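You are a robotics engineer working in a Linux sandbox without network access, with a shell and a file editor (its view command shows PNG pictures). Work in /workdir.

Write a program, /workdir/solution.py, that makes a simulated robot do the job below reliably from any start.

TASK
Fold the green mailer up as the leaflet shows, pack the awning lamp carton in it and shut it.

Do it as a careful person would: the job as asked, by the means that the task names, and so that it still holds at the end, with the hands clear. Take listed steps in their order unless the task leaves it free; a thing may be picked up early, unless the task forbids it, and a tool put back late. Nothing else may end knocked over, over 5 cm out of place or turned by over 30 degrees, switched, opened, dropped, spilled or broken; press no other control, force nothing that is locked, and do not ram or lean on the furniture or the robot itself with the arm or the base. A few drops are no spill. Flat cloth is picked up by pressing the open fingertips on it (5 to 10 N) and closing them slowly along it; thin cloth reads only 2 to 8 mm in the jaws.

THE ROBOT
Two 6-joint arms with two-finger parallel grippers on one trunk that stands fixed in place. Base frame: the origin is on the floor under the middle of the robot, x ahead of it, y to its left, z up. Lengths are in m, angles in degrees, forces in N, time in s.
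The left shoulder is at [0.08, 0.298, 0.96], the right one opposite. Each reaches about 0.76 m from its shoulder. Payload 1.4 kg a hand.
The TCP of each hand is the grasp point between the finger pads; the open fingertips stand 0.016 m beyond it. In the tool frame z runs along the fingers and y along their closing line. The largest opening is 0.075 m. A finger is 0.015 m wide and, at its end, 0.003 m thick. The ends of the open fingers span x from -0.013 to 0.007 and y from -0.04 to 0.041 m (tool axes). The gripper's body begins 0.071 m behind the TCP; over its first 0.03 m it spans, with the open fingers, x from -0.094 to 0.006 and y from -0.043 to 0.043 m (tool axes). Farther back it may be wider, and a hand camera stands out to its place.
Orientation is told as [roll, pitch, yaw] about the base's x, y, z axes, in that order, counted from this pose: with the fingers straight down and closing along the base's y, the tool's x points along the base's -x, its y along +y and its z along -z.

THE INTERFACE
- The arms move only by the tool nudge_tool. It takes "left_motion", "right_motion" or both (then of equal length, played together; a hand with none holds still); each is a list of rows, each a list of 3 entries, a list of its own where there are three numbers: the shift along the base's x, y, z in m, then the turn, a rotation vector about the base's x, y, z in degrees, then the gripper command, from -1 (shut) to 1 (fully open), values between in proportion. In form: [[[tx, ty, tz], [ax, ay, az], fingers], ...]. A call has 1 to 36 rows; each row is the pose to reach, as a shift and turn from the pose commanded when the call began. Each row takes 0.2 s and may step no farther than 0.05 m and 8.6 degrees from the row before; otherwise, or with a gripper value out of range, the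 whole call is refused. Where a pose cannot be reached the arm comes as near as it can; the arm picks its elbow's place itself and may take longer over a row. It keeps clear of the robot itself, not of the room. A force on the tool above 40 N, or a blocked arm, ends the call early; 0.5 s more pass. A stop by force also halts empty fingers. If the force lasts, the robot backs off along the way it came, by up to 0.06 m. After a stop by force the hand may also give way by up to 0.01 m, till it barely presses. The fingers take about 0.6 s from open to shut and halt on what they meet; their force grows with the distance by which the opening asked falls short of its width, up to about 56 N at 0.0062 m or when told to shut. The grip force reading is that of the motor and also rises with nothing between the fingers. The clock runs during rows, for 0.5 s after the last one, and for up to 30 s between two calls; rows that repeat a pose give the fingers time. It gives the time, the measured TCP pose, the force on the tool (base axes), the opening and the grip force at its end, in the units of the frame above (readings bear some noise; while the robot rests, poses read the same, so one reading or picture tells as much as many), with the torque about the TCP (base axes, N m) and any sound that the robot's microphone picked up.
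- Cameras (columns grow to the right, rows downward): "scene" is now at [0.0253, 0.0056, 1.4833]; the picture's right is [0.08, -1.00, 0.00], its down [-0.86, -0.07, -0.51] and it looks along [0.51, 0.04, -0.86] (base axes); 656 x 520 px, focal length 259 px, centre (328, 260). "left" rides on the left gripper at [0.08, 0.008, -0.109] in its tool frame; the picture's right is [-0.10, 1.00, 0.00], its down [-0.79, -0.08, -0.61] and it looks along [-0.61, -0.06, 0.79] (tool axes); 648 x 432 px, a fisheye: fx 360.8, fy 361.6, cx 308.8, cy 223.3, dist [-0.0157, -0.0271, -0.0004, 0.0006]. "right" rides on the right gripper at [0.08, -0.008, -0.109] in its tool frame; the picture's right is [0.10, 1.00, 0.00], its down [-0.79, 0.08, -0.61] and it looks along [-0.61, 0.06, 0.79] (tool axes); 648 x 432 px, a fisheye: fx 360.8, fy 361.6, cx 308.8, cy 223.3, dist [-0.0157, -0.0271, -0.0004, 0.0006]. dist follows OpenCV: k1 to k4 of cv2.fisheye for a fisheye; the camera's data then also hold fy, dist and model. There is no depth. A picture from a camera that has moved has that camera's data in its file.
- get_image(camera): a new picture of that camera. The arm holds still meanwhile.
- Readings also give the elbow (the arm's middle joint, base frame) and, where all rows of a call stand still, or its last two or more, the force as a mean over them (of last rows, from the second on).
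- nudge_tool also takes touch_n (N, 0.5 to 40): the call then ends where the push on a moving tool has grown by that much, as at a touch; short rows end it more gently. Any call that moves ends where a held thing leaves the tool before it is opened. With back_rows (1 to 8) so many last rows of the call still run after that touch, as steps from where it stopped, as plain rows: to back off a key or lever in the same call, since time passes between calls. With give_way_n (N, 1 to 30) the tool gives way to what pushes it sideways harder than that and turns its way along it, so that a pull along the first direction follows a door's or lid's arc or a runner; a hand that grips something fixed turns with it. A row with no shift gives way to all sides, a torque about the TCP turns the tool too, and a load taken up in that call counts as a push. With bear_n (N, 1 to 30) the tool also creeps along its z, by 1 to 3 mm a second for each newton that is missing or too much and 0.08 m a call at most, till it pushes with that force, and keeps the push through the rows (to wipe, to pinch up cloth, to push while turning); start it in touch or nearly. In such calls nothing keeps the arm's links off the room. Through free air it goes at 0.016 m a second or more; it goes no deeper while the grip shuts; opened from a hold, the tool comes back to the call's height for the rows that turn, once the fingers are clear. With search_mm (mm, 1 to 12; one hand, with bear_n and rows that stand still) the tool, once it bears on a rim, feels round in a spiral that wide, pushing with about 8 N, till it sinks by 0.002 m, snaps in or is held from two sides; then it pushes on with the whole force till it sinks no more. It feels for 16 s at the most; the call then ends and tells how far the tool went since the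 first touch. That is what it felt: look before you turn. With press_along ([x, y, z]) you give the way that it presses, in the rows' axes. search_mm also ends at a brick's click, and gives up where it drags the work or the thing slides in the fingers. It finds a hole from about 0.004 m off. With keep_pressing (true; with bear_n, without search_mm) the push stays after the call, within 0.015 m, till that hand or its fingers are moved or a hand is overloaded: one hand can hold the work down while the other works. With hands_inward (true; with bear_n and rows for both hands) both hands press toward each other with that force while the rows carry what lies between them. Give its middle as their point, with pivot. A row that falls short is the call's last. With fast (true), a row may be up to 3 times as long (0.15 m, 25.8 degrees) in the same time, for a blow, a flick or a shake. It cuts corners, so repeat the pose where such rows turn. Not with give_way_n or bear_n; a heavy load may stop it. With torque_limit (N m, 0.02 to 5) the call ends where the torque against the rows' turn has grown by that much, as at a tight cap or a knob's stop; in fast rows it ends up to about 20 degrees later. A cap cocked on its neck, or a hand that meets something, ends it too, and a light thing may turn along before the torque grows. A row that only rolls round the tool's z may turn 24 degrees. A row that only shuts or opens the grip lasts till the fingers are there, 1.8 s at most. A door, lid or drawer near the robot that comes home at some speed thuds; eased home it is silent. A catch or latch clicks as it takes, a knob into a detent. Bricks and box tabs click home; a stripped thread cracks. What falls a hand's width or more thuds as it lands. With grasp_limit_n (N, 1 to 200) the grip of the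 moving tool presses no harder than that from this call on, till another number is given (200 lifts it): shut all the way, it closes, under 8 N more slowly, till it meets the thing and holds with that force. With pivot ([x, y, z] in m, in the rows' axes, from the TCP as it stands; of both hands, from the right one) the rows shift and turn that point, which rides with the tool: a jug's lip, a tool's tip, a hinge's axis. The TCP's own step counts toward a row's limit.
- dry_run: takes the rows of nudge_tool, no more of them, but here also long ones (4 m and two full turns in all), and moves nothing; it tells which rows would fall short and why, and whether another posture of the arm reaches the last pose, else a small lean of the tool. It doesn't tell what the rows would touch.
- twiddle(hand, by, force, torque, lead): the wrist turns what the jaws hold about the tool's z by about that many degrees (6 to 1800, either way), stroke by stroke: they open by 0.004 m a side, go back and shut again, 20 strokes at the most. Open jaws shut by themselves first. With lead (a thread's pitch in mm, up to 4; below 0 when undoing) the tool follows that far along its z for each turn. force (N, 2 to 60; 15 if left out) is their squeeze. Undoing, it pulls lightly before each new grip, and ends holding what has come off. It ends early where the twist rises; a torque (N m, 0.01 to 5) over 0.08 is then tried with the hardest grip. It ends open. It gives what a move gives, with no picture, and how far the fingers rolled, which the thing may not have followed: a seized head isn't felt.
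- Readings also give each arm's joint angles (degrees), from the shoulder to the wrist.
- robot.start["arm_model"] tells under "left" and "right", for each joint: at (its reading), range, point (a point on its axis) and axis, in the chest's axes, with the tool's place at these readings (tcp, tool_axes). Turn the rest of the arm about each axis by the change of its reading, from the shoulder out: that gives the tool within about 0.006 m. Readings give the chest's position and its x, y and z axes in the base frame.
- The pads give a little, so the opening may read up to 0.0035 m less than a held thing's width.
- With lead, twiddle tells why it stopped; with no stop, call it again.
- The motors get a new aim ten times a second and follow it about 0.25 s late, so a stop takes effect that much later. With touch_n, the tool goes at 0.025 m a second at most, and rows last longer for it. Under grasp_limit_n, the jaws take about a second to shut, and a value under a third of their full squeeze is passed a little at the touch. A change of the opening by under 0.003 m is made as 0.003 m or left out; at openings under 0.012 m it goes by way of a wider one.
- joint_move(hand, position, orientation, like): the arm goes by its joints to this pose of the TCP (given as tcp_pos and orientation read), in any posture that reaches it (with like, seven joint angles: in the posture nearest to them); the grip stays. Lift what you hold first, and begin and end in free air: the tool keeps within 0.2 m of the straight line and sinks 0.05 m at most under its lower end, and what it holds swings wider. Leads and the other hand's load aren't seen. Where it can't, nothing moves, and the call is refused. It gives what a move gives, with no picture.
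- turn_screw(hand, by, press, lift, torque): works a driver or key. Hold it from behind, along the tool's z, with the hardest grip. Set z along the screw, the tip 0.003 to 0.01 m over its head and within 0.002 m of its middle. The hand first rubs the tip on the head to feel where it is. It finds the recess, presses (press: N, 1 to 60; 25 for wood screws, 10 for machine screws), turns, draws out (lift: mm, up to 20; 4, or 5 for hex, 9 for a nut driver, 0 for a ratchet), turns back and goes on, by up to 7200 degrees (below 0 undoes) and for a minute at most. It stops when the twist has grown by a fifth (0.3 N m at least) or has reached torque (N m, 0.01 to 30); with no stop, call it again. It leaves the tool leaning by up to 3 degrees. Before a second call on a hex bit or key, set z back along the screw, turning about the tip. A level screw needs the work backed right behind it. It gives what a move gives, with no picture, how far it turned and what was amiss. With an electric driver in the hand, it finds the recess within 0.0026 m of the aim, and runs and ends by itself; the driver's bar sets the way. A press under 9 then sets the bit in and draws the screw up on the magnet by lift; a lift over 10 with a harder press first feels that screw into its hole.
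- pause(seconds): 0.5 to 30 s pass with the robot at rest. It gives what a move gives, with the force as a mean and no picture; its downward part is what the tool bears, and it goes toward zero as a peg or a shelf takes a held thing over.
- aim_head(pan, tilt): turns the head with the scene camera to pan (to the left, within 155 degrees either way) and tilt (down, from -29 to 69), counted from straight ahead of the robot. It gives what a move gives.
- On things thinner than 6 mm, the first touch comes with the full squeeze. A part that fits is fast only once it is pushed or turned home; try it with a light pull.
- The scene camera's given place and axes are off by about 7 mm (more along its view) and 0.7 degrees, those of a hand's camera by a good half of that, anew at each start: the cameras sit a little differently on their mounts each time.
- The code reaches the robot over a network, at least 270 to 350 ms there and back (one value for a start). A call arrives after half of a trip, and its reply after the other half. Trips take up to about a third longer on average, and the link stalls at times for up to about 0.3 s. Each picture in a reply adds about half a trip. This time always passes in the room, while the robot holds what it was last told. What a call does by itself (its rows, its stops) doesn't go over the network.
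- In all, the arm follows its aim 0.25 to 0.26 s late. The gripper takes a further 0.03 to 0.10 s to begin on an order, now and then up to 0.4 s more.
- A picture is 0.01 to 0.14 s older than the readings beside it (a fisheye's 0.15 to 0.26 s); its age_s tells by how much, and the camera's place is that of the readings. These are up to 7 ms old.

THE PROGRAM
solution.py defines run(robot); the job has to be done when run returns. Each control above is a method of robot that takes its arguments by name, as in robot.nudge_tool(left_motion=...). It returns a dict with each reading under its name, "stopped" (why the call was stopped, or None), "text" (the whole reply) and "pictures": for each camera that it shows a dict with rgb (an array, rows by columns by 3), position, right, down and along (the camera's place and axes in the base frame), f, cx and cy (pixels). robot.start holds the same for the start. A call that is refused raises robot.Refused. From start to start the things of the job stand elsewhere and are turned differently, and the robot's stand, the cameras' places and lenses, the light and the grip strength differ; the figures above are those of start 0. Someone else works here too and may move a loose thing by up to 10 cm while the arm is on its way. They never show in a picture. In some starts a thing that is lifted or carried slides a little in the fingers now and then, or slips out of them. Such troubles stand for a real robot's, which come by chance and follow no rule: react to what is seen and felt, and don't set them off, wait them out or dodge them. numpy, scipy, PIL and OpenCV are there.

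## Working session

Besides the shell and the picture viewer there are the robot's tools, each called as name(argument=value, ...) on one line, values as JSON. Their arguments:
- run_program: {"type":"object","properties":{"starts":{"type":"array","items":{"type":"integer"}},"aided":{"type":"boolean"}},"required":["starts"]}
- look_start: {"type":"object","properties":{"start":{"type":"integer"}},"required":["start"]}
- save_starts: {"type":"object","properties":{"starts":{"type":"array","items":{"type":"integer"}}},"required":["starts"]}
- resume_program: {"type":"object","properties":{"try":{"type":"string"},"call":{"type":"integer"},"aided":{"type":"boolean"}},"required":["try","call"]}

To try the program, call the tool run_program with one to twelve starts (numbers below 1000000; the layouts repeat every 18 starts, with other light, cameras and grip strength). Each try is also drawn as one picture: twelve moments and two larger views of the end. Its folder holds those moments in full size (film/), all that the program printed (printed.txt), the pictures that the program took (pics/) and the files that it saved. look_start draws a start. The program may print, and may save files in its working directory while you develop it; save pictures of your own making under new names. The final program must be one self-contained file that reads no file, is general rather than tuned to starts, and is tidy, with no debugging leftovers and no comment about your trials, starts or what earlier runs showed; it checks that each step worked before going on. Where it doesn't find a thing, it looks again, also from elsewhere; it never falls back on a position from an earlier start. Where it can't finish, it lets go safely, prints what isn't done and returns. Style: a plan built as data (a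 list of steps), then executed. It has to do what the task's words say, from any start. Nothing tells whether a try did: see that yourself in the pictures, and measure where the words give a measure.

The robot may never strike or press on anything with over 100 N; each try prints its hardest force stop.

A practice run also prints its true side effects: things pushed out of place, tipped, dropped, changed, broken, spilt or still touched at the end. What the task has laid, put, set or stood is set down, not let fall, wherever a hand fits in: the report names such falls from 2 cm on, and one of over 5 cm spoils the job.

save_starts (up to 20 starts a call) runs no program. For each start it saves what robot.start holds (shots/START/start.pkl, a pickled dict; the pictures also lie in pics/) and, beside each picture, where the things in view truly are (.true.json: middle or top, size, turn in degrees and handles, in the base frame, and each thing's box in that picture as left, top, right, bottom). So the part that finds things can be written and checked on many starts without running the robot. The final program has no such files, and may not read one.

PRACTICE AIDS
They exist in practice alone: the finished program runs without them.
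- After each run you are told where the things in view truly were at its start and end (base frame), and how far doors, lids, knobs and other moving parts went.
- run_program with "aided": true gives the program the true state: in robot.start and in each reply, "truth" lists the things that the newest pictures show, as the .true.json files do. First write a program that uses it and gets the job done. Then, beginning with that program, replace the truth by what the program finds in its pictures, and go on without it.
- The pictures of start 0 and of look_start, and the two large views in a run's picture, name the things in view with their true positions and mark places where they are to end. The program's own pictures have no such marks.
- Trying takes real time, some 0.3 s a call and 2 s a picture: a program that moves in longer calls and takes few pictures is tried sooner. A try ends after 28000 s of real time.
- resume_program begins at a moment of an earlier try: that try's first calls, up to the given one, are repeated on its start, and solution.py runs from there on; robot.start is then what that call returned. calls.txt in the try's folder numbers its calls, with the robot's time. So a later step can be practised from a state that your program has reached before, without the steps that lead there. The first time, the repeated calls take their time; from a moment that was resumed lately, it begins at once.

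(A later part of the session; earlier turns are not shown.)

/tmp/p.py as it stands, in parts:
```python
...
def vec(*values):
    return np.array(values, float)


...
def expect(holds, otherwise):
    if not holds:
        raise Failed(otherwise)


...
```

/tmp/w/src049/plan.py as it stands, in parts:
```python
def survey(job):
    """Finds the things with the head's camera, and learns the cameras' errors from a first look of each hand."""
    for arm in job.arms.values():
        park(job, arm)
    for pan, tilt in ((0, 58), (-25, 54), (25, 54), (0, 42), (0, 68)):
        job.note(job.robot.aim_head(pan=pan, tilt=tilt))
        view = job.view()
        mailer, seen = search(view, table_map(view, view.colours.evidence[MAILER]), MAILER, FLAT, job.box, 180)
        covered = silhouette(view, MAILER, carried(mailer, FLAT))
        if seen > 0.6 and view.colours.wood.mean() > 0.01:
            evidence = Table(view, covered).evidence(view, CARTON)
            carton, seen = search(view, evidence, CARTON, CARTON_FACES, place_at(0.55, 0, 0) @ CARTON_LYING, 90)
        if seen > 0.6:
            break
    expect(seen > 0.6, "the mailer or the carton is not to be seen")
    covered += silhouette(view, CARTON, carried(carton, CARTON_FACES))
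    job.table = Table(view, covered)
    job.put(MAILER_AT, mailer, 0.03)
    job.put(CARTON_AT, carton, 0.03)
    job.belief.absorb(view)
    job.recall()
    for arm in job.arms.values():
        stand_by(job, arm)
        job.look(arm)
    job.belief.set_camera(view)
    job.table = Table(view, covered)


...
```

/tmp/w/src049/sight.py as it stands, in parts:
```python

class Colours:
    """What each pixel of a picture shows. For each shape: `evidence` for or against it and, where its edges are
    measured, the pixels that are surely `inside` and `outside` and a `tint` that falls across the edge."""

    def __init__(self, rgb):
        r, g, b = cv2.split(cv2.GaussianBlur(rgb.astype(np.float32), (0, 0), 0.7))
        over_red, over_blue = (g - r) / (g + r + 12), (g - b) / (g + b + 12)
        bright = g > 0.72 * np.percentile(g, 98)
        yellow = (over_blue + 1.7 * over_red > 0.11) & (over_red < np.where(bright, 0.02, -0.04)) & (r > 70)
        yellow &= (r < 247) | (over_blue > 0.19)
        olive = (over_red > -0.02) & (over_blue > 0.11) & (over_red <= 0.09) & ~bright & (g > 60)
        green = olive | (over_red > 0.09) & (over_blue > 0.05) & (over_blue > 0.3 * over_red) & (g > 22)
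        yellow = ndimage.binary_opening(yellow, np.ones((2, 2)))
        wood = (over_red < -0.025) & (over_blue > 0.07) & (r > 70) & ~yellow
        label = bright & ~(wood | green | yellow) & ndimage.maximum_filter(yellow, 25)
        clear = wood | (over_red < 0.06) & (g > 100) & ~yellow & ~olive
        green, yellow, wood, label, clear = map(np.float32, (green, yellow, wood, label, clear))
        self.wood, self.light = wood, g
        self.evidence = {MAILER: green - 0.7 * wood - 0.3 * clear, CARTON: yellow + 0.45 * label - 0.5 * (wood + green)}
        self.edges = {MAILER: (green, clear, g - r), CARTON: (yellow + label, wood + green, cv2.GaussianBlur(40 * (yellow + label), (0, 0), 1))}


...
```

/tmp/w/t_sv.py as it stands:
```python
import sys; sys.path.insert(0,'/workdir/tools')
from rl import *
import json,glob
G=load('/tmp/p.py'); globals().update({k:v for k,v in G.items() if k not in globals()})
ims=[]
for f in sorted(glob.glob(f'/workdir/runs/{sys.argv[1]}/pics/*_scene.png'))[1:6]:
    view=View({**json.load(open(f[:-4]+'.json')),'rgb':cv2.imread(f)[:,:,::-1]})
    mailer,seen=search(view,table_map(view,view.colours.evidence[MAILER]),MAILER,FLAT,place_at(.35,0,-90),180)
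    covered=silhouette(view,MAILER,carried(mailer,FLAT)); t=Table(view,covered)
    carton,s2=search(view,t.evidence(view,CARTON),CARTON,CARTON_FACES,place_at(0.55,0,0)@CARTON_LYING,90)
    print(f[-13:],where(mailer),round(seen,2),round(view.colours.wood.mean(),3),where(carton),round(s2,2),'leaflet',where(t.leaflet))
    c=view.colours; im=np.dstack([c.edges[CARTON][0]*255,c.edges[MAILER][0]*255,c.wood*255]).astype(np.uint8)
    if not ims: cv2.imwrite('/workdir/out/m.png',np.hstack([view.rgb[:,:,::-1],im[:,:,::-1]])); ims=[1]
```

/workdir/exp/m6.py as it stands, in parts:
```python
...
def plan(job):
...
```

```bash
cd /workdir; grep -n "^def \|^class " src/folds.py; sed -n '/^class Sweep/,/^def pry/p' src/folds.py; sed -n '/^def rock/,/^def hold_front/p' src/folds.py
```

```text
7:def rest_after(angle):
12:def spring(name, angle, start):
27:def behind(names, angles, point, R, sense=1):
38:def fold_along(job, arm, at, stages, fine, waits, most=2.8):
71:class Sweep:
132:def sweep(job, arm, names, near, far, options, to, wedge=0):
149:def slanted(R, slants):
153:def fold_back_ear(job, arm):
157:def fold_front_ear(job, arm):
164:def fold_outer_wall(job, arm):
169:def rock(job, arm, degrees=14):
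190:def raise_front(job, arm, to=148):
236:def turn_back(job, arm, options, height, press, need):
265:def raise_back(job, arm, wait):
279:def stand_back(job, arm):
286:def set_back(job, arm, to=88.3):
309:def roll(job, arm):
356:def lock_wall(job, arm, clicks):
375:def press_top(job, arm):
class Sweep:
    """The course of shut fingers that fold a panel from behind. They touch at `near`, or toward `far` while the table
    is in the way, and turn from the first of two postures to the last. At first they may `wedge` in with some more force,
    so that the panel's edge does not slip on them."""

    def __init__(self, job, names, near, far, start, to, postures, wedge=0):
        self.angle, self.names, self.near, self.far = dict(job.angle), names, vec(*near, 0), vec(*far, 0)
        self.start, self.to, self.postures, self.wedge = start, to, [pose(R) for R in postures], wedge
        M = self.placed(start)[names[0]]
        outward = M[:3, :3] @ unit(self.far - self.near)
        self.flat = M[2, 2] > 0.8
        self.aside = unit(outward * (1, 1, 0)) if self.flat else unit(0.6 * outward - M[:3, 2] * (1, 1, 0))

    def angles(self, angle):
        return {**self.angle, self.names[0]: angle}

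    def placed(self, angle):
        return fold(self.angles(angle))

    def end(self, angle):
        return apply(self.placed(angle)[self.names[-1]], self.far)

    def at(self, angle, loaded=True):
        R = blend(self.postures[0], self.postures[-1], max(0, angle - self.start) / (self.to - self.start))[:3, :3]
        lowest = 0.005 + self.flat * (angle < 90) * 0.85 * (self.end(min(angle, 60)) - self.end(self.start))[2]
        for t in np.linspace(0, 1, 25):
            tip, normal = behind(self.names, self.angles(angle), self.near + t * (self.far - self.near), R)
            if tip[2] >= lowest:
                break
        on_edge = np.clip(normal @ R[:, 2] / -0.3, 0, 1)
        toward = unit(normal - 0.65 * on_edge * (normal @ R[:, 2]) * R[:, 2])
        pivot, axis = crease(self.names[0], self.angle)
        lever = max(np.cross(tip + on_edge * (self.end(angle) - tip) - pivot, toward) @ axis, 0.03)
        moment = spring(self.names[0], angle, self.angle[self.names[0]])
        wedging = np.interp(angle - self.start, (15, 45), (self.wedge, 0)) * self.aside
        return way(np.maximum(tip, (-1, -1, 0.004)), R, 0, push=loaded * (toward * moment / lever - wedging))

    def samples(self):
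        return [(self.at(a), self.angles(a)) for a in np.linspace(self.to, self.start, 5)]

    def waiting(self, height=0.05):
        return self.at(self.start, False).but(shift=0.018 * self.aside + height * UP)

    def approach(self):
        under = self.at(self.start, False)
        if self.flat:
            return slip_under(under, self.aside)
        return [under.but(shift=a * self.aside + h * UP, pace=pace) for a, h, pace in ((0.018, 0.015, STEADY), (0.013, 0.003, GENTLE), (0, 0, 0.006))]

    def follow(self, job, arm, approach, waits=()):
        job.bend({self.names[0]: max(self.start, rest_after(self.to) * (1 + sum(waits) / 270))}, 7)
        job.go(arm, *approach, *map(self.at, steps(self.start, self.start + 20, 7)), step=0.015)
        trace('started')
        stages = [self.start + 20, *np.arange(self.to, min(self.start + 40, self.to - 1), -35)[::-1]]
        fold_along(job, arm, lambda a: (self.at(a), unit(self.at(a).push)), stages, 7, waits)
        rest = rest_after(self.to) - 10
        free = self.at(rest, False)
        job.go(arm, *[self.at(a, False) for a in steps(self.to, rest, 25)], along(free, -0.03).but(shift=0.01 * UP),
               along(free, -0.04).but(shift=0.06 * UP), step=0.02)


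def sweep(job, arm, names, near, far, options, to, wedge=0):
    """Shut fingers get behind a panel and fold it; an option is one posture, or a first and a last."""

    def course(option):
        spots, panels = [vec(*spot) * (MIRROR[arm.side], 1) for spot in (near, far)], [f"{arm.side} {name}" for name in names]
        return Sweep(job, panels, *spots, job.angle[panels[0]], to, np.reshape(option, (-1, 3, 3)), wedge + job.attempt)

    def ways_of(c):
        return [*c.samples(), (c.waiting(0), {}), (c.waiting(), {})]

    option = first_with_room(job, arm, options, lambda o: ways_of(course(o)))
    arrive(job, arm, course(option).waiting(), course(option).names[0])
    seen = course(option)
    expect(seen.end(seen.start)[2] > 0.006, f"the {seen.names[-1]} lies flat")
    seen.follow(job, arm, seen.approach())


def slanted(R, slants):
    return [R @ ry(-np.radians(a)) for a in slants]


def fold_back_ear(job, arm):
    sweep(job, arm, ["back ear"], (0.147, 0.093), (0.1665, 0.093), slanted(leaning(arm.out, 40, -AWAY), range(0, 41, 4)), 170)


def fold_front_ear(job, arm):
    out = arm.out
    options = [(leaning(k * out - AWAY, lean, camera), leaning(out, lean, camera))
               for lean in (20, 30) for k in (2.5, 1.2) for camera in (out - 0.5 * AWAY, out, out - AWAY)]
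    sweep(job, arm, ["front ear"], (0.15, -0.095), (0.166, -0.095), options, 168)


def fold_outer_wall(job, arm):
    postures = slanted(leaning(arm.out, 45, -AWAY), range(8, 41, 4))
    sweep(job, arm, ["outer", "top", "inner"], (0.158, -0.005), (0.238, -0.005), postures, 92, 1)


def rock(job, arm, degrees=14):
    """Presses the raised lid down a little, so that the blank rocks on its back crease and the front comes off the table.
    Where the lid's end has come to rest on something, that takes a firmer push. Gives the ways back."""

    def at(option, sunk):
        spot, R = option
        return way(behind(["lid"], {**job.angle, "back": job.angle["back"] - sunk}, vec(*spot, CARD), R, -1)[0], R, 0)

    options = [((u * MIRROR[arm.side], v), leaning(toward, lean, toward)) for v in (0.17, 0.15) for u in (0.05, 0.03)
               for lean in (25, 35, 45) for toward in (unit(arm.out - AWAY), unit(0.5 * arm.out - AWAY))]
    option = first_with_room(job, arm, options, lambda o: [
        (at(o, sunk), {"back": job.angle["back"] - max(0, sunk)}) for sunk in (-25, 0, degrees)])
    arrive(job, arm, at(option, -25))
    job.go(arm, *[at(option, sunk) for sunk in steps(-25, degrees, 4)], step=0.008)
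    short = (job.measured(arm) - at(option, degrees).T)[2, 3]
    if short > 0.007:
        job.go(arm, at(option, degrees).but(shift=-min(short - 0.004, 0.009) * UP), step=GENTLE)
    trace('rocked', round(short * 1e3))
    return [at(option, sunk) for sunk in steps(degrees, -20, 4)]


def raise_front(job, arm, to=148):
    """While the other hand rocks the blank backward, the fingers get under the front wall; then the other hand
    presses the floor down, and they fold the wall over."""
    helper, s, flat = job.other(arm), MIRROR[arm.side], job.angle["front"] < 12
    start = 33 if flat else job.angle["front"]

    def course_of(u, lean, first, last):
        postures = [leaning(-AWAY, a, arm.out) @ ry(-np.radians(slant)) for a, slant in ((lean, first), (30, last))]
        return Sweep(job, ["front"], (s * u, -0.119), (s * u, -0.1285), start, to, postures, 3)

    def entry(c):
        R = c.postures[0][:3, :3]
        tips = [behind(c.names, c.angles(20), c.far + d * AWAY, R)[0] for d in np.arange(0, 0.06, 0.001)]
        return way(min(tips, key=lambda tip: abs((tip + SHUT_FINGERS @ R.T)[:, 2].min() - 0.001)) + 0.009 * AWAY, R, 0)

    def rooms_of(option):
        c, press = option
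        yield from (room(job, helper, press, c.placed(a), partner=c.at(to)) for a in (to, 110, 90, 75, 60))
        yield from (room(job, arm, w, fold(angles), partner=press) for w, angles in c.samples())
        yield from (room(job, arm, entry(c).but(shift=-0.024 * AWAY + h * UP), partner=press) for h in (0.01, 0.05))

    course, press = best_of([(course_of(u, lean, *slants), holding(job, helper, vec(s * (u - 0.008), 0.026, 0), posture, 21, -0.15 * AWAY))
                             for lean in (29, 22, 15) for u in (0.03, 0.0) for slants in ((20, 42), (28, 50), (15, 35))
                             for posture in ((80, 30, 60), (90, 35, 90), (70, 35, 70), (90, 44, 90), (80, 25, 40))], rooms_of, 0.015)
    if flat:
        under = entry(course)
        arrive(job, arm, under.but(shift=-0.02 * AWAY + 0.07 * UP))
        job.go(arm, under.but(shift=-0.027 * AWAY + 0.045 * UP))
        back_up = rock(job, helper)
        job.go(arm, under.but(shift=-0.024 * AWAY + 0.012 * UP), under.but(shift=0.006 * UP, pace=0.008), under.but(shift=-0.001 * UP, pace=GENTLE),
               *[under.but(shift=-0.001 * UP, push=t * (2.5 * AWAY - 4 * UP)) for t in (0.3, 0.7, 1)], step=0.015)
        trace('under')
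        job.go(helper, *back_up, step=0.008)
        job.put(MAILER_AT, job.box @ pose(p=((job.measured(arm) - under.T)[1, 3] + 0.009) * AWAY), 0.005)
        travel(job, helper, slack(press).but(shift=0.07 * UP))
    else:
        arrive(job, arm, course.waiting())
        arrive(job, helper, slack(press).but(shift=0.07 * UP))
    bear_down(job, helper, press, 0.008)
    wedged = job.now(arm).but(push=5.5 * AWAY - UP)
    approach = [job.now(arm).toward(wedged, 0.5), *[wedged.toward(course.at(start), t) for t in (0, 0.3, 0.6, 1)]] if flat else course.approach()
    job.bend({side + " front ear": -14 for side in SIDES}, 14)
    course.follow(job, arm, approach, (2, 3, 5, 8, 11))
    let_go(job, helper)


def turn_back(job, arm, options, height, press, need):
    """Pinches a back ear at some height and turns the back wall up by it, pressing the ear down on the floor with some force.
    An option is the wall's and the ear's last angle, and the fingers' slant from the ear's length toward the wall's top.
    Gives the ways by which the wall is let back to an angle."""
    name, start = arm.side + " back ear", job.angle

    def angles(t, option):
        return {**start, "back": (1 - t) * start["back"] + t * option[0], name: start[name] + min(1, 2 * t) * (option[1] - start[name])}

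    def at(t, option, loaded=True):
        now, slant = angles(t, option), np.radians(option[2])
        M = fold(now)[name]
        R = M[:3, :3] @ aim(-np.cos(slant) * arm.out - np.sin(slant) * AWAY, np.sin(slant) * arm.out - np.cos(slant) * AWAY)
        w = way(apply(M, (EAR_U + 0.039) * arm.out + vec(0, HALF_V + height, CARD / 2)) + 0.008 * R[:, 2], R, 0)
        push = -loaded * min(1, 4 * t) * (0.25 + 0.75 * t ** 6) * min(press, 0.055 / give(job, arm, w, UP)) * UP
        moment = loaded * spring("back", now["back"], start["back"]) * (1 - (press > 0) * t ** 6)
        return w.but(push=push, twist=moment * RIGHT + np.cross(-0.05 * arm.out, push))

    option = first_with_room(job, arm, options, lambda o: [
        (along(at(0, o), -0.06).but(opening=0.04), {}), (at(0, o).but(opening=0.04), {}), (at(1, o), angles(1, o))], need)
    pinch(job, arm, lambda: at(0, option, False), "back", name)
    start = dict(job.angle)
    job.bend({"back": option[0], name: option[1]}, 2)
    path = [at(t, option) for t in steps(0, 1, 0.03)]
    job.go(arm, *path, path[-1], step=0.015)
    trace('stands', np.round(option))
    return lambda angle: [at(t, option, False) for t in steps(1, max(0, (angle - start["back"]) / (option[0] - start["back"])), 0.15)]


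def raise_back(job, arm, wait):
    """Folds the back wall up as far as the hand can take it from where it rests."""
    name = arm.side + " back ear"
    wall, ear = job.angle["back"], job.angle[name]
    options = [(to, bent, slant) for to in (91, 84, 77, 70, 60, 50) for bent in (90, 72) for slant in range(56, -9, -8) if to > wall + 5]
    ways_back = turn_back(job, arm, options, 0.03, 0, 0.007)
    if wait:
        job.pause(wait)
    rest = rest_after(job.angle["back"]) * (1 + wait / 240)
    job.bend({"back": max(wall, rest - 3), name: ear}, 7)
    job.go(arm, *ways_back(rest), step=0.015)
    unpinch(job, arm)


def stand_back(job, arm):
    """Holds the back wall upright and the mailer down, with the fingers above the front ear."""
    ear = min(job.angle[arm.side + " back ear"], 88)
    turn_back(job, arm, [(90, bent, slant) for bent in (ear, 80, 72) for slant in range(48, 23, -4)], 0.041, 16, 0.008)
    arm.keep_holding()


def set_back(job, arm, to=88.3):
    """Turns the held back wall to where neither its corners nor its ears are in the way of the side walls' tops."""
    point, axis = crease("back")
    for k in range(3):
        before, held, wall = arm.measured(), job.now(arm), job.angle["back"]
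        if abs(wall - to) < 1.6 + 0.5 * k:
            return
        if wall > to and k == 0:
            pressed = np.cross(apply(held.T, TIP * UP) - point, held.push) @ axis
            held = held.but(twist=held.twist + 0.5 * (spring("back", to, 40) - pressed - held.twist @ axis) * axis)
        job.go(arm, *[held.carried(about(point, axis, to - wall))] * 2)
        arm.keep_holding()
        job.bend({"back": wall + np.degrees(rotvec(arm.measured()[:3, :3] @ before[:3, :3].T)) @ job.box[:3, :3] @ axis}, 1)
        trace('back set', round(wall, 1), round(job.angle["back"], 1))
        job.look(job.other(arm))


# The course of a roll: all three creases together, the outer wall, the hand's lean, its push inward and down,
# and how far from its crease the inner wall is touched.
ROLL = np.array([(100, 30, 55, 0.3, 0, 0.042), (140, 55, 55, 0.5, 0.2, 0.039), (158, 72, 48, 1.4, 1.6, 0.037), (178, 91, 30, 2.2, 3, 0.037),
                 (205, 91, 18, 1, 2.8, 0.04), (235, 91, 0, 0, 2.2, 0.044), (270, 91, 0, 0, 2, 0.044)])


def roll(job, arm):
    """One finger rolls the inner wall over the ears and down while the other raises the outer wall; then they squeeze the two."""
    names = outer, _, inner = [f"{arm.side} {n}" for n in ("outer", "top", "inner")]

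    def course(turned):
        return [np.interp(turned, ROLL[:, 0], column) for column in ROLL.T[1:]]

    def angles(turned):
        rise, done = course(turned)[0], min(1, (turned - first.sum()) / max(20, 150 - first.sum()))
        return dict(zip(names, (1 - done) * first * turned / first.sum() + done * vec(rise, (turned - rise) / 2, (turned - rise) / 2)))

    def at(turned, slant, loaded=True):
        _, lean, inward, down, touched = course(turned)
        R, placed = leaning(arm.out, lean, -AWAY) @ ry(-np.radians(slant)), fold(angles(turned))
        tip = behind([inner], angles(turned), (INNER_U + touched) * arm.out - 0.012 * AWAY, R)[0]
        across = R[:, 1] * np.sign(R[:, 1] @ arm.out)
        to_wall = -apply(inverse(placed[outer]), tip)[2] / min(-1e-3, placed[outer][:3, 2] @ across)
        over_table = np.clip((tip[2] - 0.014) / max(-across[2], 0.01), 0.02, OPEN)
< truncated lines 276-282 >
...*(job.angle[name] for name in names))
    slant = first_with_room(job, arm, range(6, 35, 4), lambda g: [(beside_it(g), {})] + [(at(a, g), angles(a)) for a in (140, 160, 200, 235, 270)])
    arrive(job, arm, beside_it(slant).but(shift=0.02 * arm.out + 0.03 * UP), outer, inner)
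    if "back" not in job.belief.fixed:
        set_back(job, job.other(arm))
    first = vec(*(job.angle[name] for name in names))
    job.bend(dict(zip(names, np.maximum(first, (50, 15, 20)))), 12)
    job.go(arm, beside_it(slant), *[at(a, slant) for a in steps(first.sum(), 180, 7)], step=0.015, grip=20)
    trace('over')
    job.go(arm, *[at(a, slant) for a in steps(180, 237, 6)], step=0.015)
    trace('half')
    job.pause(14)
    job.go(arm, *[at(a, slant) for a in steps(237, 270, 6)], *[at(270, slant).but(opening=0)] * 3, step=0.015)
    trace('squeezed')
    job.bend(dict(zip(names, (50, 38, 68))), 10, surely=True)
    home = at(270, slant, False).but(opening=0)
    for k in range(4):
        if 0.0105 < arm.opening < 0.035:
            job.go(arm, *[home.carried(about(apply(home.T, TIP * UP), AWAY, k * a)) for a in (0, 1, 2, 0, -2, -1, 0, 0)], grip=200)
            trace('hard')
    expect(0.004 < arm.opening < 0.015, f"the {inner} wall has not gone down")


def lock_wall(job, arm, clicks):
    """Rolls a side wall, and rocks it with a light grip till so many tabs have clicked into their slots. The hand keeps hold."""
    roll(job, arm)
    here = slack(job.now(arm))
    tip = apply(here.T, TIP * UP)
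    for k in range(6):
        if job.clicks >= clicks:
            break
        if k in (2, 4):
            job.go(arm, here, here, here, grip=200)
        rocked = [here.carried(about(tip, AWAY, a * (1 + k / 5))) for a in (0, 0, 0, 2, 4, 2, 0, -2, -4, -2, 0)]
        job.go(arm, *[w.but(push=-2 * UP) for w in rocked], grip=4 + k % 2 * 3)
        trace('seat', k)
    job.go(arm, here, here, here.but(push=-2 * UP), grip=200)
    expect(job.clicks >= clicks, f"the {arm.side} tabs have not clicked")
    arm.keep_holding()
    job.fix({name: 90 for name in ("front", "back", *[f"{arm.side} {n}" for n in ("front ear", "back ear", "outer", "top", "inner")])})


def press_top(job, arm):
    """Shut fingers press a doubled wall's top down."""
    options = [way(0.1035 * arm.out + vec(0, -0.01, 0.068), leaning(-AWAY, lean, -AWAY), 0) for lean in (10, 20, 30)]
    w = first_with_room(job, arm, options, lambda w: [(w.but(shift=0.02 * UP), {})])
    arrive(job, arm, w.but(shift=0.035 * UP))
    job.tries(arm, w.but(shift=0.012 * UP), w.but(pace=GENTLE), *[w.but(push=-f * UP) for f in (2, 5, 8, 11, 14, 17, 17, 17)])
    trace('pressed')
    job.go(arm, w, w.but(shift=0.04 * UP))
def rock(job, arm, degrees=14):
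    """Presses the raised lid down a little, so that the blank rocks on its back crease and the front comes off the table.
    Where the lid's end has come to rest on something, that takes a firmer push. Gives the ways back."""

    def at(option, sunk):
        spot, R = option
        return way(behind(["lid"], {**job.angle, "back": job.angle["back"] - sunk}, vec(*spot, CARD), R, -1)[0], R, 0)

    options = [((u * MIRROR[arm.side], v), leaning(toward, lean, toward)) for v in (0.17, 0.15) for u in (0.05, 0.03)
               for lean in (25, 35, 45) for toward in (unit(arm.out - AWAY), unit(0.5 * arm.out - AWAY))]
    option = first_with_room(job, arm, options, lambda o: [
        (at(o, sunk), {"back": job.angle["back"] - max(0, sunk)}) for sunk in (-25, 0, degrees)])
    arrive(job, arm, at(option, -25))
    job.go(arm, *[at(option, sunk) for sunk in steps(-25, degrees, 4)], step=0.008)
    short = (job.measured(arm) - at(option, degrees).T)[2, 3]
    if short > 0.007:
        job.go(arm, at(option, degrees).but(shift=-min(short - 0.004, 0.009) * UP), step=GENTLE)
    trace('rocked', round(short * 1e3))
    return [at(option, sunk) for sunk in steps(degrees, -20, 4)]


def raise_front(job, arm, to=148):
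    """While the other hand rocks the blank backward, the fingers get under the front wall; then the other hand
    presses the floor down, and they fold the wall over."""
    helper, s, flat = job.other(arm), MIRROR[arm.side], job.angle["front"] < 12
    start = 33 if flat else job.angle["front"]

    def course_of(u, lean, first, last):
        postures = [leaning(-AWAY, a, arm.out) @ ry(-np.radians(slant)) for a, slant in ((lean, first), (30, last))]
        return Sweep(job, ["front"], (s * u, -0.119), (s * u, -0.1285), start, to, postures, 3)

    def entry(c):
        R = c.postures[0][:3, :3]
        tips = [behind(c.names, c.angles(20), c.far + d * AWAY, R)[0] for d in np.arange(0, 0.06, 0.001)]
        return way(min(tips, key=lambda tip: abs((tip + SHUT_FINGERS @ R.T)[:, 2].min() - 0.001)) + 0.009 * AWAY, R, 0)

    def rooms_of(option):
        c, press = option
        yield from (room(job, helper, press, c.placed(a), partner=c.at(to)) for a in (to, 110, 90, 75, 60))
        yield from (room(job, arm, w, fold(angles), partner=press) for w, angles in c.samples())
        yield from (room(job, arm, entry(c).but(shift=-0.024 * AWAY + h * UP), partner=press) for h in (0.01, 0.05))

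    course, press = best_of([(course_of(u, lean, *slants), holding(job, helper, vec(s * (u - 0.008), 0.026, 0), posture, 21, -0.15 * AWAY))
                             for lean in (29, 22, 15) for u in (0.03, 0.0) for slants in ((20, 42), (28, 50), (15, 35))
                             for posture in ((80, 30, 60), (90, 35, 90), (70, 35, 70), (90, 44, 90), (80, 25, 40))], rooms_of, 0.015)
    if flat:
        under = entry(course)
        arrive(job, arm, under.but(shift=-0.02 * AWAY + 0.07 * UP))
        job.go(arm, under.but(shift=-0.027 * AWAY + 0.045 * UP))
        back_up = rock(job, helper)
        job.go(arm, under.but(shift=-0.024 * AWAY + 0.012 * UP), under.but(shift=0.006 * UP, pace=0.008), under.but(shift=-0.001 * UP, pace=GENTLE),
               *[under.but(shift=-0.001 * UP, push=t * (2.5 * AWAY - 4 * UP)) for t in (0.3, 0.7, 1)], step=0.015)
        trace('under')
        job.go(helper, *back_up, step=0.008)
        job.put(MAILER_AT, job.box @ pose(p=((job.measured(arm) - under.T)[1, 3] + 0.009) * AWAY), 0.005)
        travel(job, helper, slack(press).but(shift=0.07 * UP))
    else:
        arrive(job, arm, course.waiting())
        arrive(job, helper, slack(press).but(shift=0.07 * UP))
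    bear_down(job, helper, press, 0.008)
    wedged = job.now(arm).but(push=5.5 * AWAY - UP)
    approach = [job.now(arm).toward(wedged, 0.5), *[wedged.toward(course.at(start), t) for t in (0, 0.3, 0.6, 1)]] if flat else course.approach()
    job.bend({side + " front ear": -14 for side in SIDES}, 14)
    course.follow(job, arm, approach, (2, 3, 5, 8, 11))
    let_go(job, helper)


def turn_back(job, arm, options, height, press, need):
    """Pinches a back ear at some height and turns the back wall up by it, pressing the ear down on the floor with some force.
    An option is the wall's and the ear's last angle, and the fingers' slant from the ear's length toward the wall's top.
    Gives the ways by which the wall is let back to an angle."""
    name, start = arm.side + " back ear", job.angle

    def angles(t, option):
        return {**start, "back": (1 - t) * start["back"] + t * option[0], name: start[name] + min(1, 2 * t) * (option[1] - start[name])}

    def at(t, option, loaded=True):
        now, slant = angles(t, option), np.radians(option[2])
        M = fold(now)[name]
        R = M[:3, :3] @ aim(-np.cos(slant) * arm.out - np.sin(slant) * AWAY, np.sin(slant) * arm.out - np.cos(slant) * AWAY)
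        w = way(apply(M, (EAR_U + 0.039) * arm.out + vec(0, HALF_V + height, CARD / 2)) + 0.008 * R[:, 2], R, 0)
        push = -loaded * min(1, 4 * t) * (0.25 + 0.75 * t ** 6) * min(press, 0.055 / give(job, arm, w, UP)) * UP
        moment = loaded * spring("back", now["back"], start["back"]) * (1 - (press > 0) * t ** 6)
        return w.but(push=push, twist=moment * RIGHT + np.cross(-0.05 * arm.out, push))

    option = first_with_room(job, arm, options, lambda o: [
        (along(at(0, o), -0.06).but(opening=0.04), {}), (at(0, o).but(opening=0.04), {}), (at(1, o), angles(1, o))], need)
    pinch(job, arm, lambda: at(0, option, False), "back", name)
    start = dict(job.angle)
    job.bend({"back": option[0], name: option[1]}, 2)
    path = [at(t, option) for t in steps(0, 1, 0.03)]
    job.go(arm, *path, path[-1], step=0.015)
    trace('stands', np.round(option))
    return lambda angle: [at(t, option, False) for t in steps(1, max(0, (angle - start["back"]) / (option[0] - start["back"])), 0.15)]


def raise_back(job, arm, wait):
    """Folds the back wall up as far as the hand can take it from where it rests."""
    name = arm.side + " back ear"
    wall, ear = job.angle["back"], job.angle[name]
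    options = [(to, bent, slant) for to in (91, 84, 77, 70, 60, 50) for bent in (90, 72) for slant in range(56, -9, -8) if to > wall + 5]
    ways_back = turn_back(job, arm, options, 0.03, 0, 0.007)
    if wait:
        job.pause(wait)
    rest = rest_after(job.angle["back"]) * (1 + wait / 240)
    job.bend({"back": max(wall, rest - 3), name: ear}, 7)
    job.go(arm, *ways_back(rest), step=0.015)
    unpinch(job, arm)


def stand_back(job, arm):
    """Holds the back wall upright and the mailer down, with the fingers above the front ear."""
    ear = min(job.angle[arm.side + " back ear"], 88)
    turn_back(job, arm, [(90, bent, slant) for bent in (ear, 80, 72) for slant in range(48, 23, -4)], 0.041, 16, 0.008)
    arm.keep_holding()


def set_back(job, arm, to=88.3):
    """Turns the held back wall to where neither its corners nor its ears are in the way of the side walls' tops."""
    point, axis = crease("back")
    for k in range(3):
        before, held, wall = arm.measured(), job.now(arm), job.angle["back"]
        if abs(wall - to) < 1.6 + 0.5 * k:
            return
        if wall > to and k == 0:
            pressed = np.cross(apply(held.T, TIP * UP) - point, held.push) @ axis
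            held = held.but(twist=held.twist + 0.5 * (spring("back", to, 40) - pressed - held.twist @ axis) * axis)
        job.go(arm, *[held.carried(about(point, axis, to - wall))] * 2)
        arm.keep_holding()
        job.bend({"back": wall + np.degrees(rotvec(arm.measured()[:3, :3] @ before[:3, :3].T)) @ job.box[:3, :3] @ axis}, 1)
        trace('back set', round(wall, 1), round(job.angle["back"], 1))
        job.look(job.other(arm))


# The course of a roll: all three creases together, the outer wall, the hand's lean, its push inward and down,
# and how far from its crease the inner wall is touched.
ROLL = np.array([(100, 30, 55, 0.3, 0, 0.042), (140, 55, 55, 0.5, 0.2, 0.039), (158, 72, 48, 1.4, 1.6, 0.037), (178, 91, 30, 2.2, 3, 0.037),
                 (205, 91, 18, 1, 2.8, 0.04), (235, 91, 0, 0, 2.2, 0.044), (270, 91, 0, 0, 2, 0.044)])


def roll(job, arm):
    """One finger rolls the inner wall over the ears and down while the other raises the outer wall; then they squeeze the two."""
    names = outer, _, inner = [f"{arm.side} {n}" for n in ("outer", "top", "inner")]

    def course(turned):
        return [np.interp(turned, ROLL[:, 0], column) for column in ROLL.T[1:]]

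    def angles(turned):
        rise, done = course(turned)[0], min(1, (turned - first.sum()) / max(20, 150 - first.sum()))
        return dict(zip(names, (1 - done) * first * turned / first.sum() + done * vec(rise, (turned - rise) / 2, (turned - rise) / 2)))

    def at(turned, slant, loaded=True):
        _, lean, inward, down, touched = course(turned)
        R, placed = leaning(arm.out, lean, -AWAY) @ ry(-np.radians(slant)), fold(angles(turned))
        tip = behind([inner], angles(turned), (INNER_U + touched) * arm.out - 0.012 * AWAY, R)[0]
        across = R[:, 1] * np.sign(R[:, 1] @ arm.out)
        to_wall = -apply(inverse(placed[outer]), tip)[2] / min(-1e-3, placed[outer][:3, 2] @ across)
        over_table = np.clip((tip[2] - 0.014) / max(-across[2], 0.01), 0.02, OPEN)
        opening = np.interp(turned, (145, 165), (over_table, min(OPEN, to_wall)))
        return way(tip, R, opening, -arm.out, push=-loaded * (inward * arm.out + down * UP))

    def beside_it(slant):
        return at(first.sum(), slant, False).but(shift=0.02 * arm.out)

    first = vec(*(job.angle[name] for name in names))
    slant = first_with_room(job, arm, range(6, 35, 4), lambda g: [(beside_it(g), {})] + [(at(a, g), angles(a)) for a in (140, 160, 200, 235, 270)])
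    arrive(job, arm, beside_it(slant).but(shift=0.02 * arm.out + 0.03 * UP), outer, inner)
    if "back" not in job.belief.fixed:
        set_back(job, job.other(arm))
    first = vec(*(job.angle[name] for name in names))
    job.bend(dict(zip(names, np.maximum(first, (50, 15, 20)))), 12)
    job.go(arm, beside_it(slant), *[at(a, slant) for a in steps(first.sum(), 180, 7)], step=0.015, grip=20)
    trace('over')
    job.go(arm, *[at(a, slant) for a in steps(180, 237, 6)], step=0.015)
    trace('half')
    job.pause(14)
    job.go(arm, *[at(a, slant) for a in steps(237, 270, 6)], *[at(270, slant).but(opening=0)] * 3, step=0.015)
    trace('squeezed')
    job.bend(dict(zip(names, (50, 38, 68))), 10, surely=True)
    home = at(270, slant, False).but(opening=0)
    for k in range(4):
        if 0.0105 < arm.opening < 0.035:
            job.go(arm, *[home.carried(about(apply(home.T, TIP * UP), AWAY, k * a)) for a in (0, 1, 2, 0, -2, -1, 0, 0)], grip=200)
            trace('hard')
    expect(0.004 < arm.opening < 0.015, f"the {inner} wall has not gone down")


def lock_wall(job, arm, clicks):
    """Rolls a side wall, and rocks it with a light grip till so many tabs have clicked into their slots. The hand keeps hold."""
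    roll(job, arm)
    here = slack(job.now(arm))
    tip = apply(here.T, TIP * UP)
    for k in range(6):
        if job.clicks >= clicks:
            break
        if k in (2, 4):
            job.go(arm, here, here, here, grip=200)
        rocked = [here.carried(about(tip, AWAY, a * (1 + k / 5))) for a in (0, 0, 0, 2, 4, 2, 0, -2, -4, -2, 0)]
        job.go(arm, *[w.but(push=-2 * UP) for w in rocked], grip=4 + k % 2 * 3)
        trace('seat', k)
    job.go(arm, here, here, here.but(push=-2 * UP), grip=200)
    expect(job.clicks >= clicks, f"the {arm.side} tabs have not clicked")
    arm.keep_holding()
    job.fix({name: 90 for name in ("front", "back", *[f"{arm.side} {n}" for n in ("front ear", "back ear", "outer", "top", "inner")])})


def press_top(job, arm):
    """Shut fingers press a doubled wall's top down."""
    options = [way(0.1035 * arm.out + vec(0, -0.01, 0.068), leaning(-AWAY, lean, -AWAY), 0) for lean in (10, 20, 30)]
    w = first_with_room(job, arm, options, lambda w: [(w.but(shift=0.02 * UP), {})])
    arrive(job, arm, w.but(shift=0.035 * UP))
    job.tries(arm, w.but(shift=0.012 * UP), w.but(pace=GENTLE), *[w.but(push=-f * UP) for f in (2, 5, 8, 11, 14, 17, 17, 17)])
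    trace('pressed')
    job.go(arm, w, w.but(shift=0.04 * UP))
```

```bash
cd /workdir; python3 - <<'E'
import sys; sys.path.insert(0,'/workdir/tools'); from ed import sub
sub('src/sight.py',
('''class Colours:
''','''def tints(r, g, b):
    return (g - r) / (g + r + 12), (g - b) / (g + b + 12)


def without_cast(r, g, b):
    """Red and blue, freed of a strong colour cast that the wood shows; near white a picture hardly has it."""
    over_red, over_blue = tints(r, g, b)
    wood = (over_red < -0.01) & (over_blue > 0.09) & (over_blue < 0.3) & (r > 110) & (r < 245)
    if wood.mean() < 0.03:
        return r, b
    cast = vec(np.median(over_red[wood]), np.median(over_blue[wood])) - WOOD_TINTS
    cast *= np.clip(np.abs(cast) / 0.02 - 1, 0, 1)
    return [channel * (1 + 2 * c * np.clip((255 - channel) / 20, 0, 1)) for channel, c in zip((r, b), cast)]


class Colours:
'''),
('''        over_red, over_blue = (g - r) / (g + r + 12), (g - b) / (g + b + 12)
        bright''','''        glaring = r >= 247
        r, b = without_cast(r, g, b)
        over_red, over_blue = tints(r, g, b)
        bright'''),
("yellow &= (r < 247) | (over_blue > 0.19)","yellow &= ~glaring | (over_blue > 0.19)"))
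sub('src/plan.py',
("    for pan, tilt in ((0, 58), (-25, 54), (25, 54), (0, 42), (0, 68)):","    for pan, tilt, enough in ((0, 58, 0.6), (-25, 54, 0.6), (25, 54, 0.6), (0, 42, 0.55), (0, 68, 0.5), (0, 58, 0.35)):"),
("        if seen > 0.6 and view","        if seen > enough and view"),
("        if seen > 0.6:\n","        if seen > enough:\n"),
('expect(seen > 0.6,','expect(seen > enough,'))
E
head -5 src/sight.py; sed -i '1,2{/^$/d}' /dev/null; python3 - <<'E'
p='/workdir/src/sight.py'; s=open(p).read()
s=s.replace('def tints(r, g, b):','WOOD_TINTS = vec(-0.1, 0.165)\n\n\ndef tints(r, g, b):',1); open(p,'w').write(s)
E
tools/bx.sh /tmp/p.py; python3 /tmp/w/t_sv.py 049_start227; python3 /tmp/w/t_wb.py | cut -c1-400 | head -20
```

```text
def tints(r, g, b):
    return (g - r) / (g + r + 12), (g - b) / (g + b + 12)

005_scene.png 290,60,-102 0.91 0.183 490,-110,-86 0.7 leaflet 620,170,-89
007_scene.png 290,60,-102 0.91 0.223 490,-110,-87 0.74 leaflet 620,165,-88
009_scene.png 290,60,-102 0.92 0.182 490,-115,-86 0.66 leaflet 625,165,-88
011_scene.png 290,60,-103 0.92 0.206 485,-115,-90 0.72 leaflet 620,165,-89
013_scene.png 295,65,-102 0.91 0.137 495,-110,-85 0.78 leaflet 620,170,-88
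scene 133 133 
 [[-0.165 -0.118 -0.109 -0.094 -0.078 -0.07  -0.048]
 [ 0.134  0.136  0.145  0.157  0.173  0.183  0.185]
 [ 0.052  0.073  0.084  0.117  0.149  0.177  0.189]]
[('1010', -0.05, 0.14, 0.07), ('t227', -0.17, 0.18, 0.12), ('t143', -0.15, 0.18, 0.07)]
left 133 133 
 [[-0.133 -0.122 -0.115 -0.1   -0.085 -0.071 -0.063]
 [ 0.14   0.151  0.161  0.173  0.186  0.196  0.2  ]
 [ 0.056  0.076  0.202  0.313  0.348  0.361  0.371]]
[('1009', -0.06, 0.16, 0.06), ('40', -0.13, 0.2, 0.37), ('t233', -0.13, 0.2, 0.29)]
right 132 133 
 [[-0.134 -0.12  -0.103 -0.089 -0.07  -0.053 -0.034]
 [ 0.129  0.133  0.144  0.163  0.18   0.191  0.201]
 [ 0.077  0.098  0.166  0.243  0.322  0.402  0.429]]
[('13', -0.13, 0.18, 0.11), ('1001', -0.03, 0.13, 0.09), ('t177', -0.06, 0.14, 0.39), ('t218', -0.05, 0.16, 0.19), ('t178', -0.06, 0.16, 0.23), ('t146', -0.13, 0.19, 0.08), ('rt13', -0.13, 0.18, 0.11), ('t199', -0.05, 0.16, 0.25), ('t204', -0.06, 0.14, 0.25), ('t189', -0.06, 0.15, 0.32), ('t145', -0.06, 0.17, 0.33), ('t164', -0.06, 0.15, 0.18), ('t188', -0.07, 0.13, 0.26)]
049_start216 scene 44 [-0.091 -0.09  -0.084 -0.079 -0.078] [0.144 0.147 0.152 0.161 0.164]
049_start216 left 26 [-0.135 -0.132 -0.126 -0.108 -0.102] [0.152 0.155 0.181 0.199 0.209]
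049_start216 right 17 [-0.121 -0.121 -0.111 -0.106 -0.095] [0.154 0.156 0.164 0.187 0.191]
049_start233 scene 41 [-0.105 -0.103 -0.099 -0.092 -0.089] [0.154 0.164 0.171 0.179 0.18 ]
049_start233 left 25 [-0.156 -0.155 -0.143 -0.13  -0.108] [0.15  0.177 0.196 0.226 0.233]sed: couldn't edit /dev/null: not a regular file
```

```bash
cd /workdir; cat /tmp/w/t_pack3.py; cat /tmp/w/t_rf.py; sed -n '/^def room/,/^def /p;/^def best_of/,/^def /p;/^def first_with_room/,/^def /p' src/route.py src/hands.py src/motion.py src/job.py
```

```text
import sys,glob,time,re; sys.path.insert(0,'/workdir/tools')
from rl import *
G=load(sys.argv[1]); G['trace']=lambda *a:None; globals().update({k:v for k,v in G.items() if k not in globals()})
def state(run_,L,c):
    job=rebuild(G,run_,[l for l in L['looks'] if l['call']<c][-1],'after')
    if c in L['states']: thaw(job,L['states'][c][1])
    return job
def packing(job,arm):
    places=[pose(rz(-MIRROR[arm.side]*np.radians(tu)),(0,v,0.003))@CARTON_LYING for tu,v in ((0,-0.004),(0,-0.012),(9,-0.009),(17,-0.005))]
    f=carton_move(job,arm,[job.box@T for T in places],need=0.008); return f"P {f[0]*1e3:.0f} g{CARTON_GRIPS.index(f[1])}"
for d in sorted(glob.glob('/workdir/runs/04[68]_start*'),key=lambda d:int(d[-3:])%18)[int(sys.argv[2])::2]:
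    run_=d.split('/')[-1]; L=runlog(run_); txt=open(d+'/log.txt').read()
    packs=[int(x) for x in re.findall(r'== pack \w \[(\d+)\]',txt)]
    for m in list(re.finditer(r'== (pack|set_aside) (\w) \[(\d+)\].*\n(.*)\n(.*)',txt))[:3]:
        if 'aside' not in m[4]+m[5]: continue
        c=int(m[3]); job=state(run_,L,c); arm=job.arms['left' if m[2]=='l' else 'right']
        f=carton_move(job,arm,bare_places(job,arm),[(0,0),*[(a,b) for a in (0,-12,12) for b in (-15,15)]]); C=job.box@f[3].T@inverse(f[1].T)
        dd,l=clear_draw(job,arm); s=f"A {f[0]*1e3:.0f} g{CARTON_GRIPS.index(f[1])} {where(C)} d{np.degrees(np.arctan2(-dd[1],-dd[0])):.0f},{l*1e3:.0f}"
        if packs and f[0]>-0.006:
            job=state(run_,L,packs[0]); arm=job.arms[arm.side]
            for dx in (0,-0.015): job.put(CARTON_AT,pose(p=(dx,0,0))@C); s+=' -> '+packing(job,arm)
        print(run_[-3:],f'L{int(run_[-3:])%18}',c,s,flush=True)
exec(open('/tmp/w/lib.py').read())
for n in sys.argv[1:]:
    R=Run(n); c=R.calls('  started')[4] if 0 else [k for k in R.calls('  started') if k>R.calls('== raise_front')[0]][0]; side='right' if n[-3:]!='217' else 'left'
    print(n)
    for k in (c-6,c-1,c,c+1):
        e=R.log[k]; r=e['r']; want,off,push=e['want'][side]; q=solve(side,read_pose(r,side))[0]; B=R.belief(k).mailer()
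        W=inverse(B)@forward(side,want+off); M=inverse(B)@forward(side,q+off)
        print(k,'q',np.degrees(q).round(),'want-q',np.degrees(want-q),'tip w',(apply(W,TIP*UP)*1e3).round(),'m',(apply(M,TIP*UP)*1e3).round(),'z',(M[:3,2]*100).round(),'push',B[:3,:3].T@push,'F',B[:3,:3].T@np.array(r[side+'_wrist_force']),f"f{R.truth(k)[1]['front']:.0f}")
    print('  offs',np.degrees(off),np.degrees(R.belief(c).offset('left')))
def room(job, arm, w, placed=None, whole=False, partner=None):
    """How much room an arm has at a way: to its joints' limits, the robot's body, the other arm and the things."""
    other, turning = job.other(arm), solve(arm.side, job.box @ w.T)[1]
    q, told = postures_of(job, arm, w)
    centres, as_told = balls(arm.side, q, w.opening), balls(arm.side, told, w.opening)
    theirs = postures_of(job, other, partner) if partner else (other.joints + other.offset, other.aim)
    radius = BALL_RADIUS - (0 if whole else WORKING)
    found = [0.15 * min(turning, (told - JOINT_LOW).min(), (JOINT_HIGH - told).min(), 1.35 - abs(q[4])),
             0.05 * (min(q[2], told[2]) + np.pi / 2 - FOREARM_BEND - 0.25),
             body_clearance(arm.side, as_told), (centres[:, 2] - radius - TABLE).min(),
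             *[arm_clearance(a, balls(other.side, b, (partner or other).opening)) for a, b in zip((centres, as_told), theirs)]]
    if job.table:
        found.append((job.table.from_leaflet(centres) - BALL_RADIUS).min())
    if job.belief.carton_on_table:
        found.append((box_clearance(job.carton, CARTON_SIZE, centres) - radius).min() + 0.008)
    if placed:
        found.append((MAILER.clearance(placed, apply(inverse(job.box), centres)) - radius).min())
    if placed and arm.load is not None:
        found.append(min(MAILER.clearance(placed, apply(w.T, arm.load)).min(), apply(w.T, arm.load)[:, 2].min()))
    return min(found)


def best_of(options, rooms_of, need=0.012):
def best_of(options, rooms_of, need=0.012):
    """The first option that leaves room enough everywhere, else the one that leaves most."""
    best, most = None, -np.inf
    for option in options:
        least = np.inf
        for free in rooms_of(option):
            least = min(least, free)
            if least <= most:
                break
        if least > most:
            best, most = option, least
        if most >= need:
            break
    if most < 0.003 < need: trace('option', len(options), round(most, 3))
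    return best


def first_with_room(job, arm, options, make, need=0.012):
def first_with_room(job, arm, options, make, need=0.012):
    """`make` gives an option's ways, each with the crease angles that have changed by then."""
    return best_of(options, lambda o: (room(job, arm, w, fold({**job.angle, **angles})) for w, angles in make(o)), need)


def by_joints(job, arm, a, b):
```

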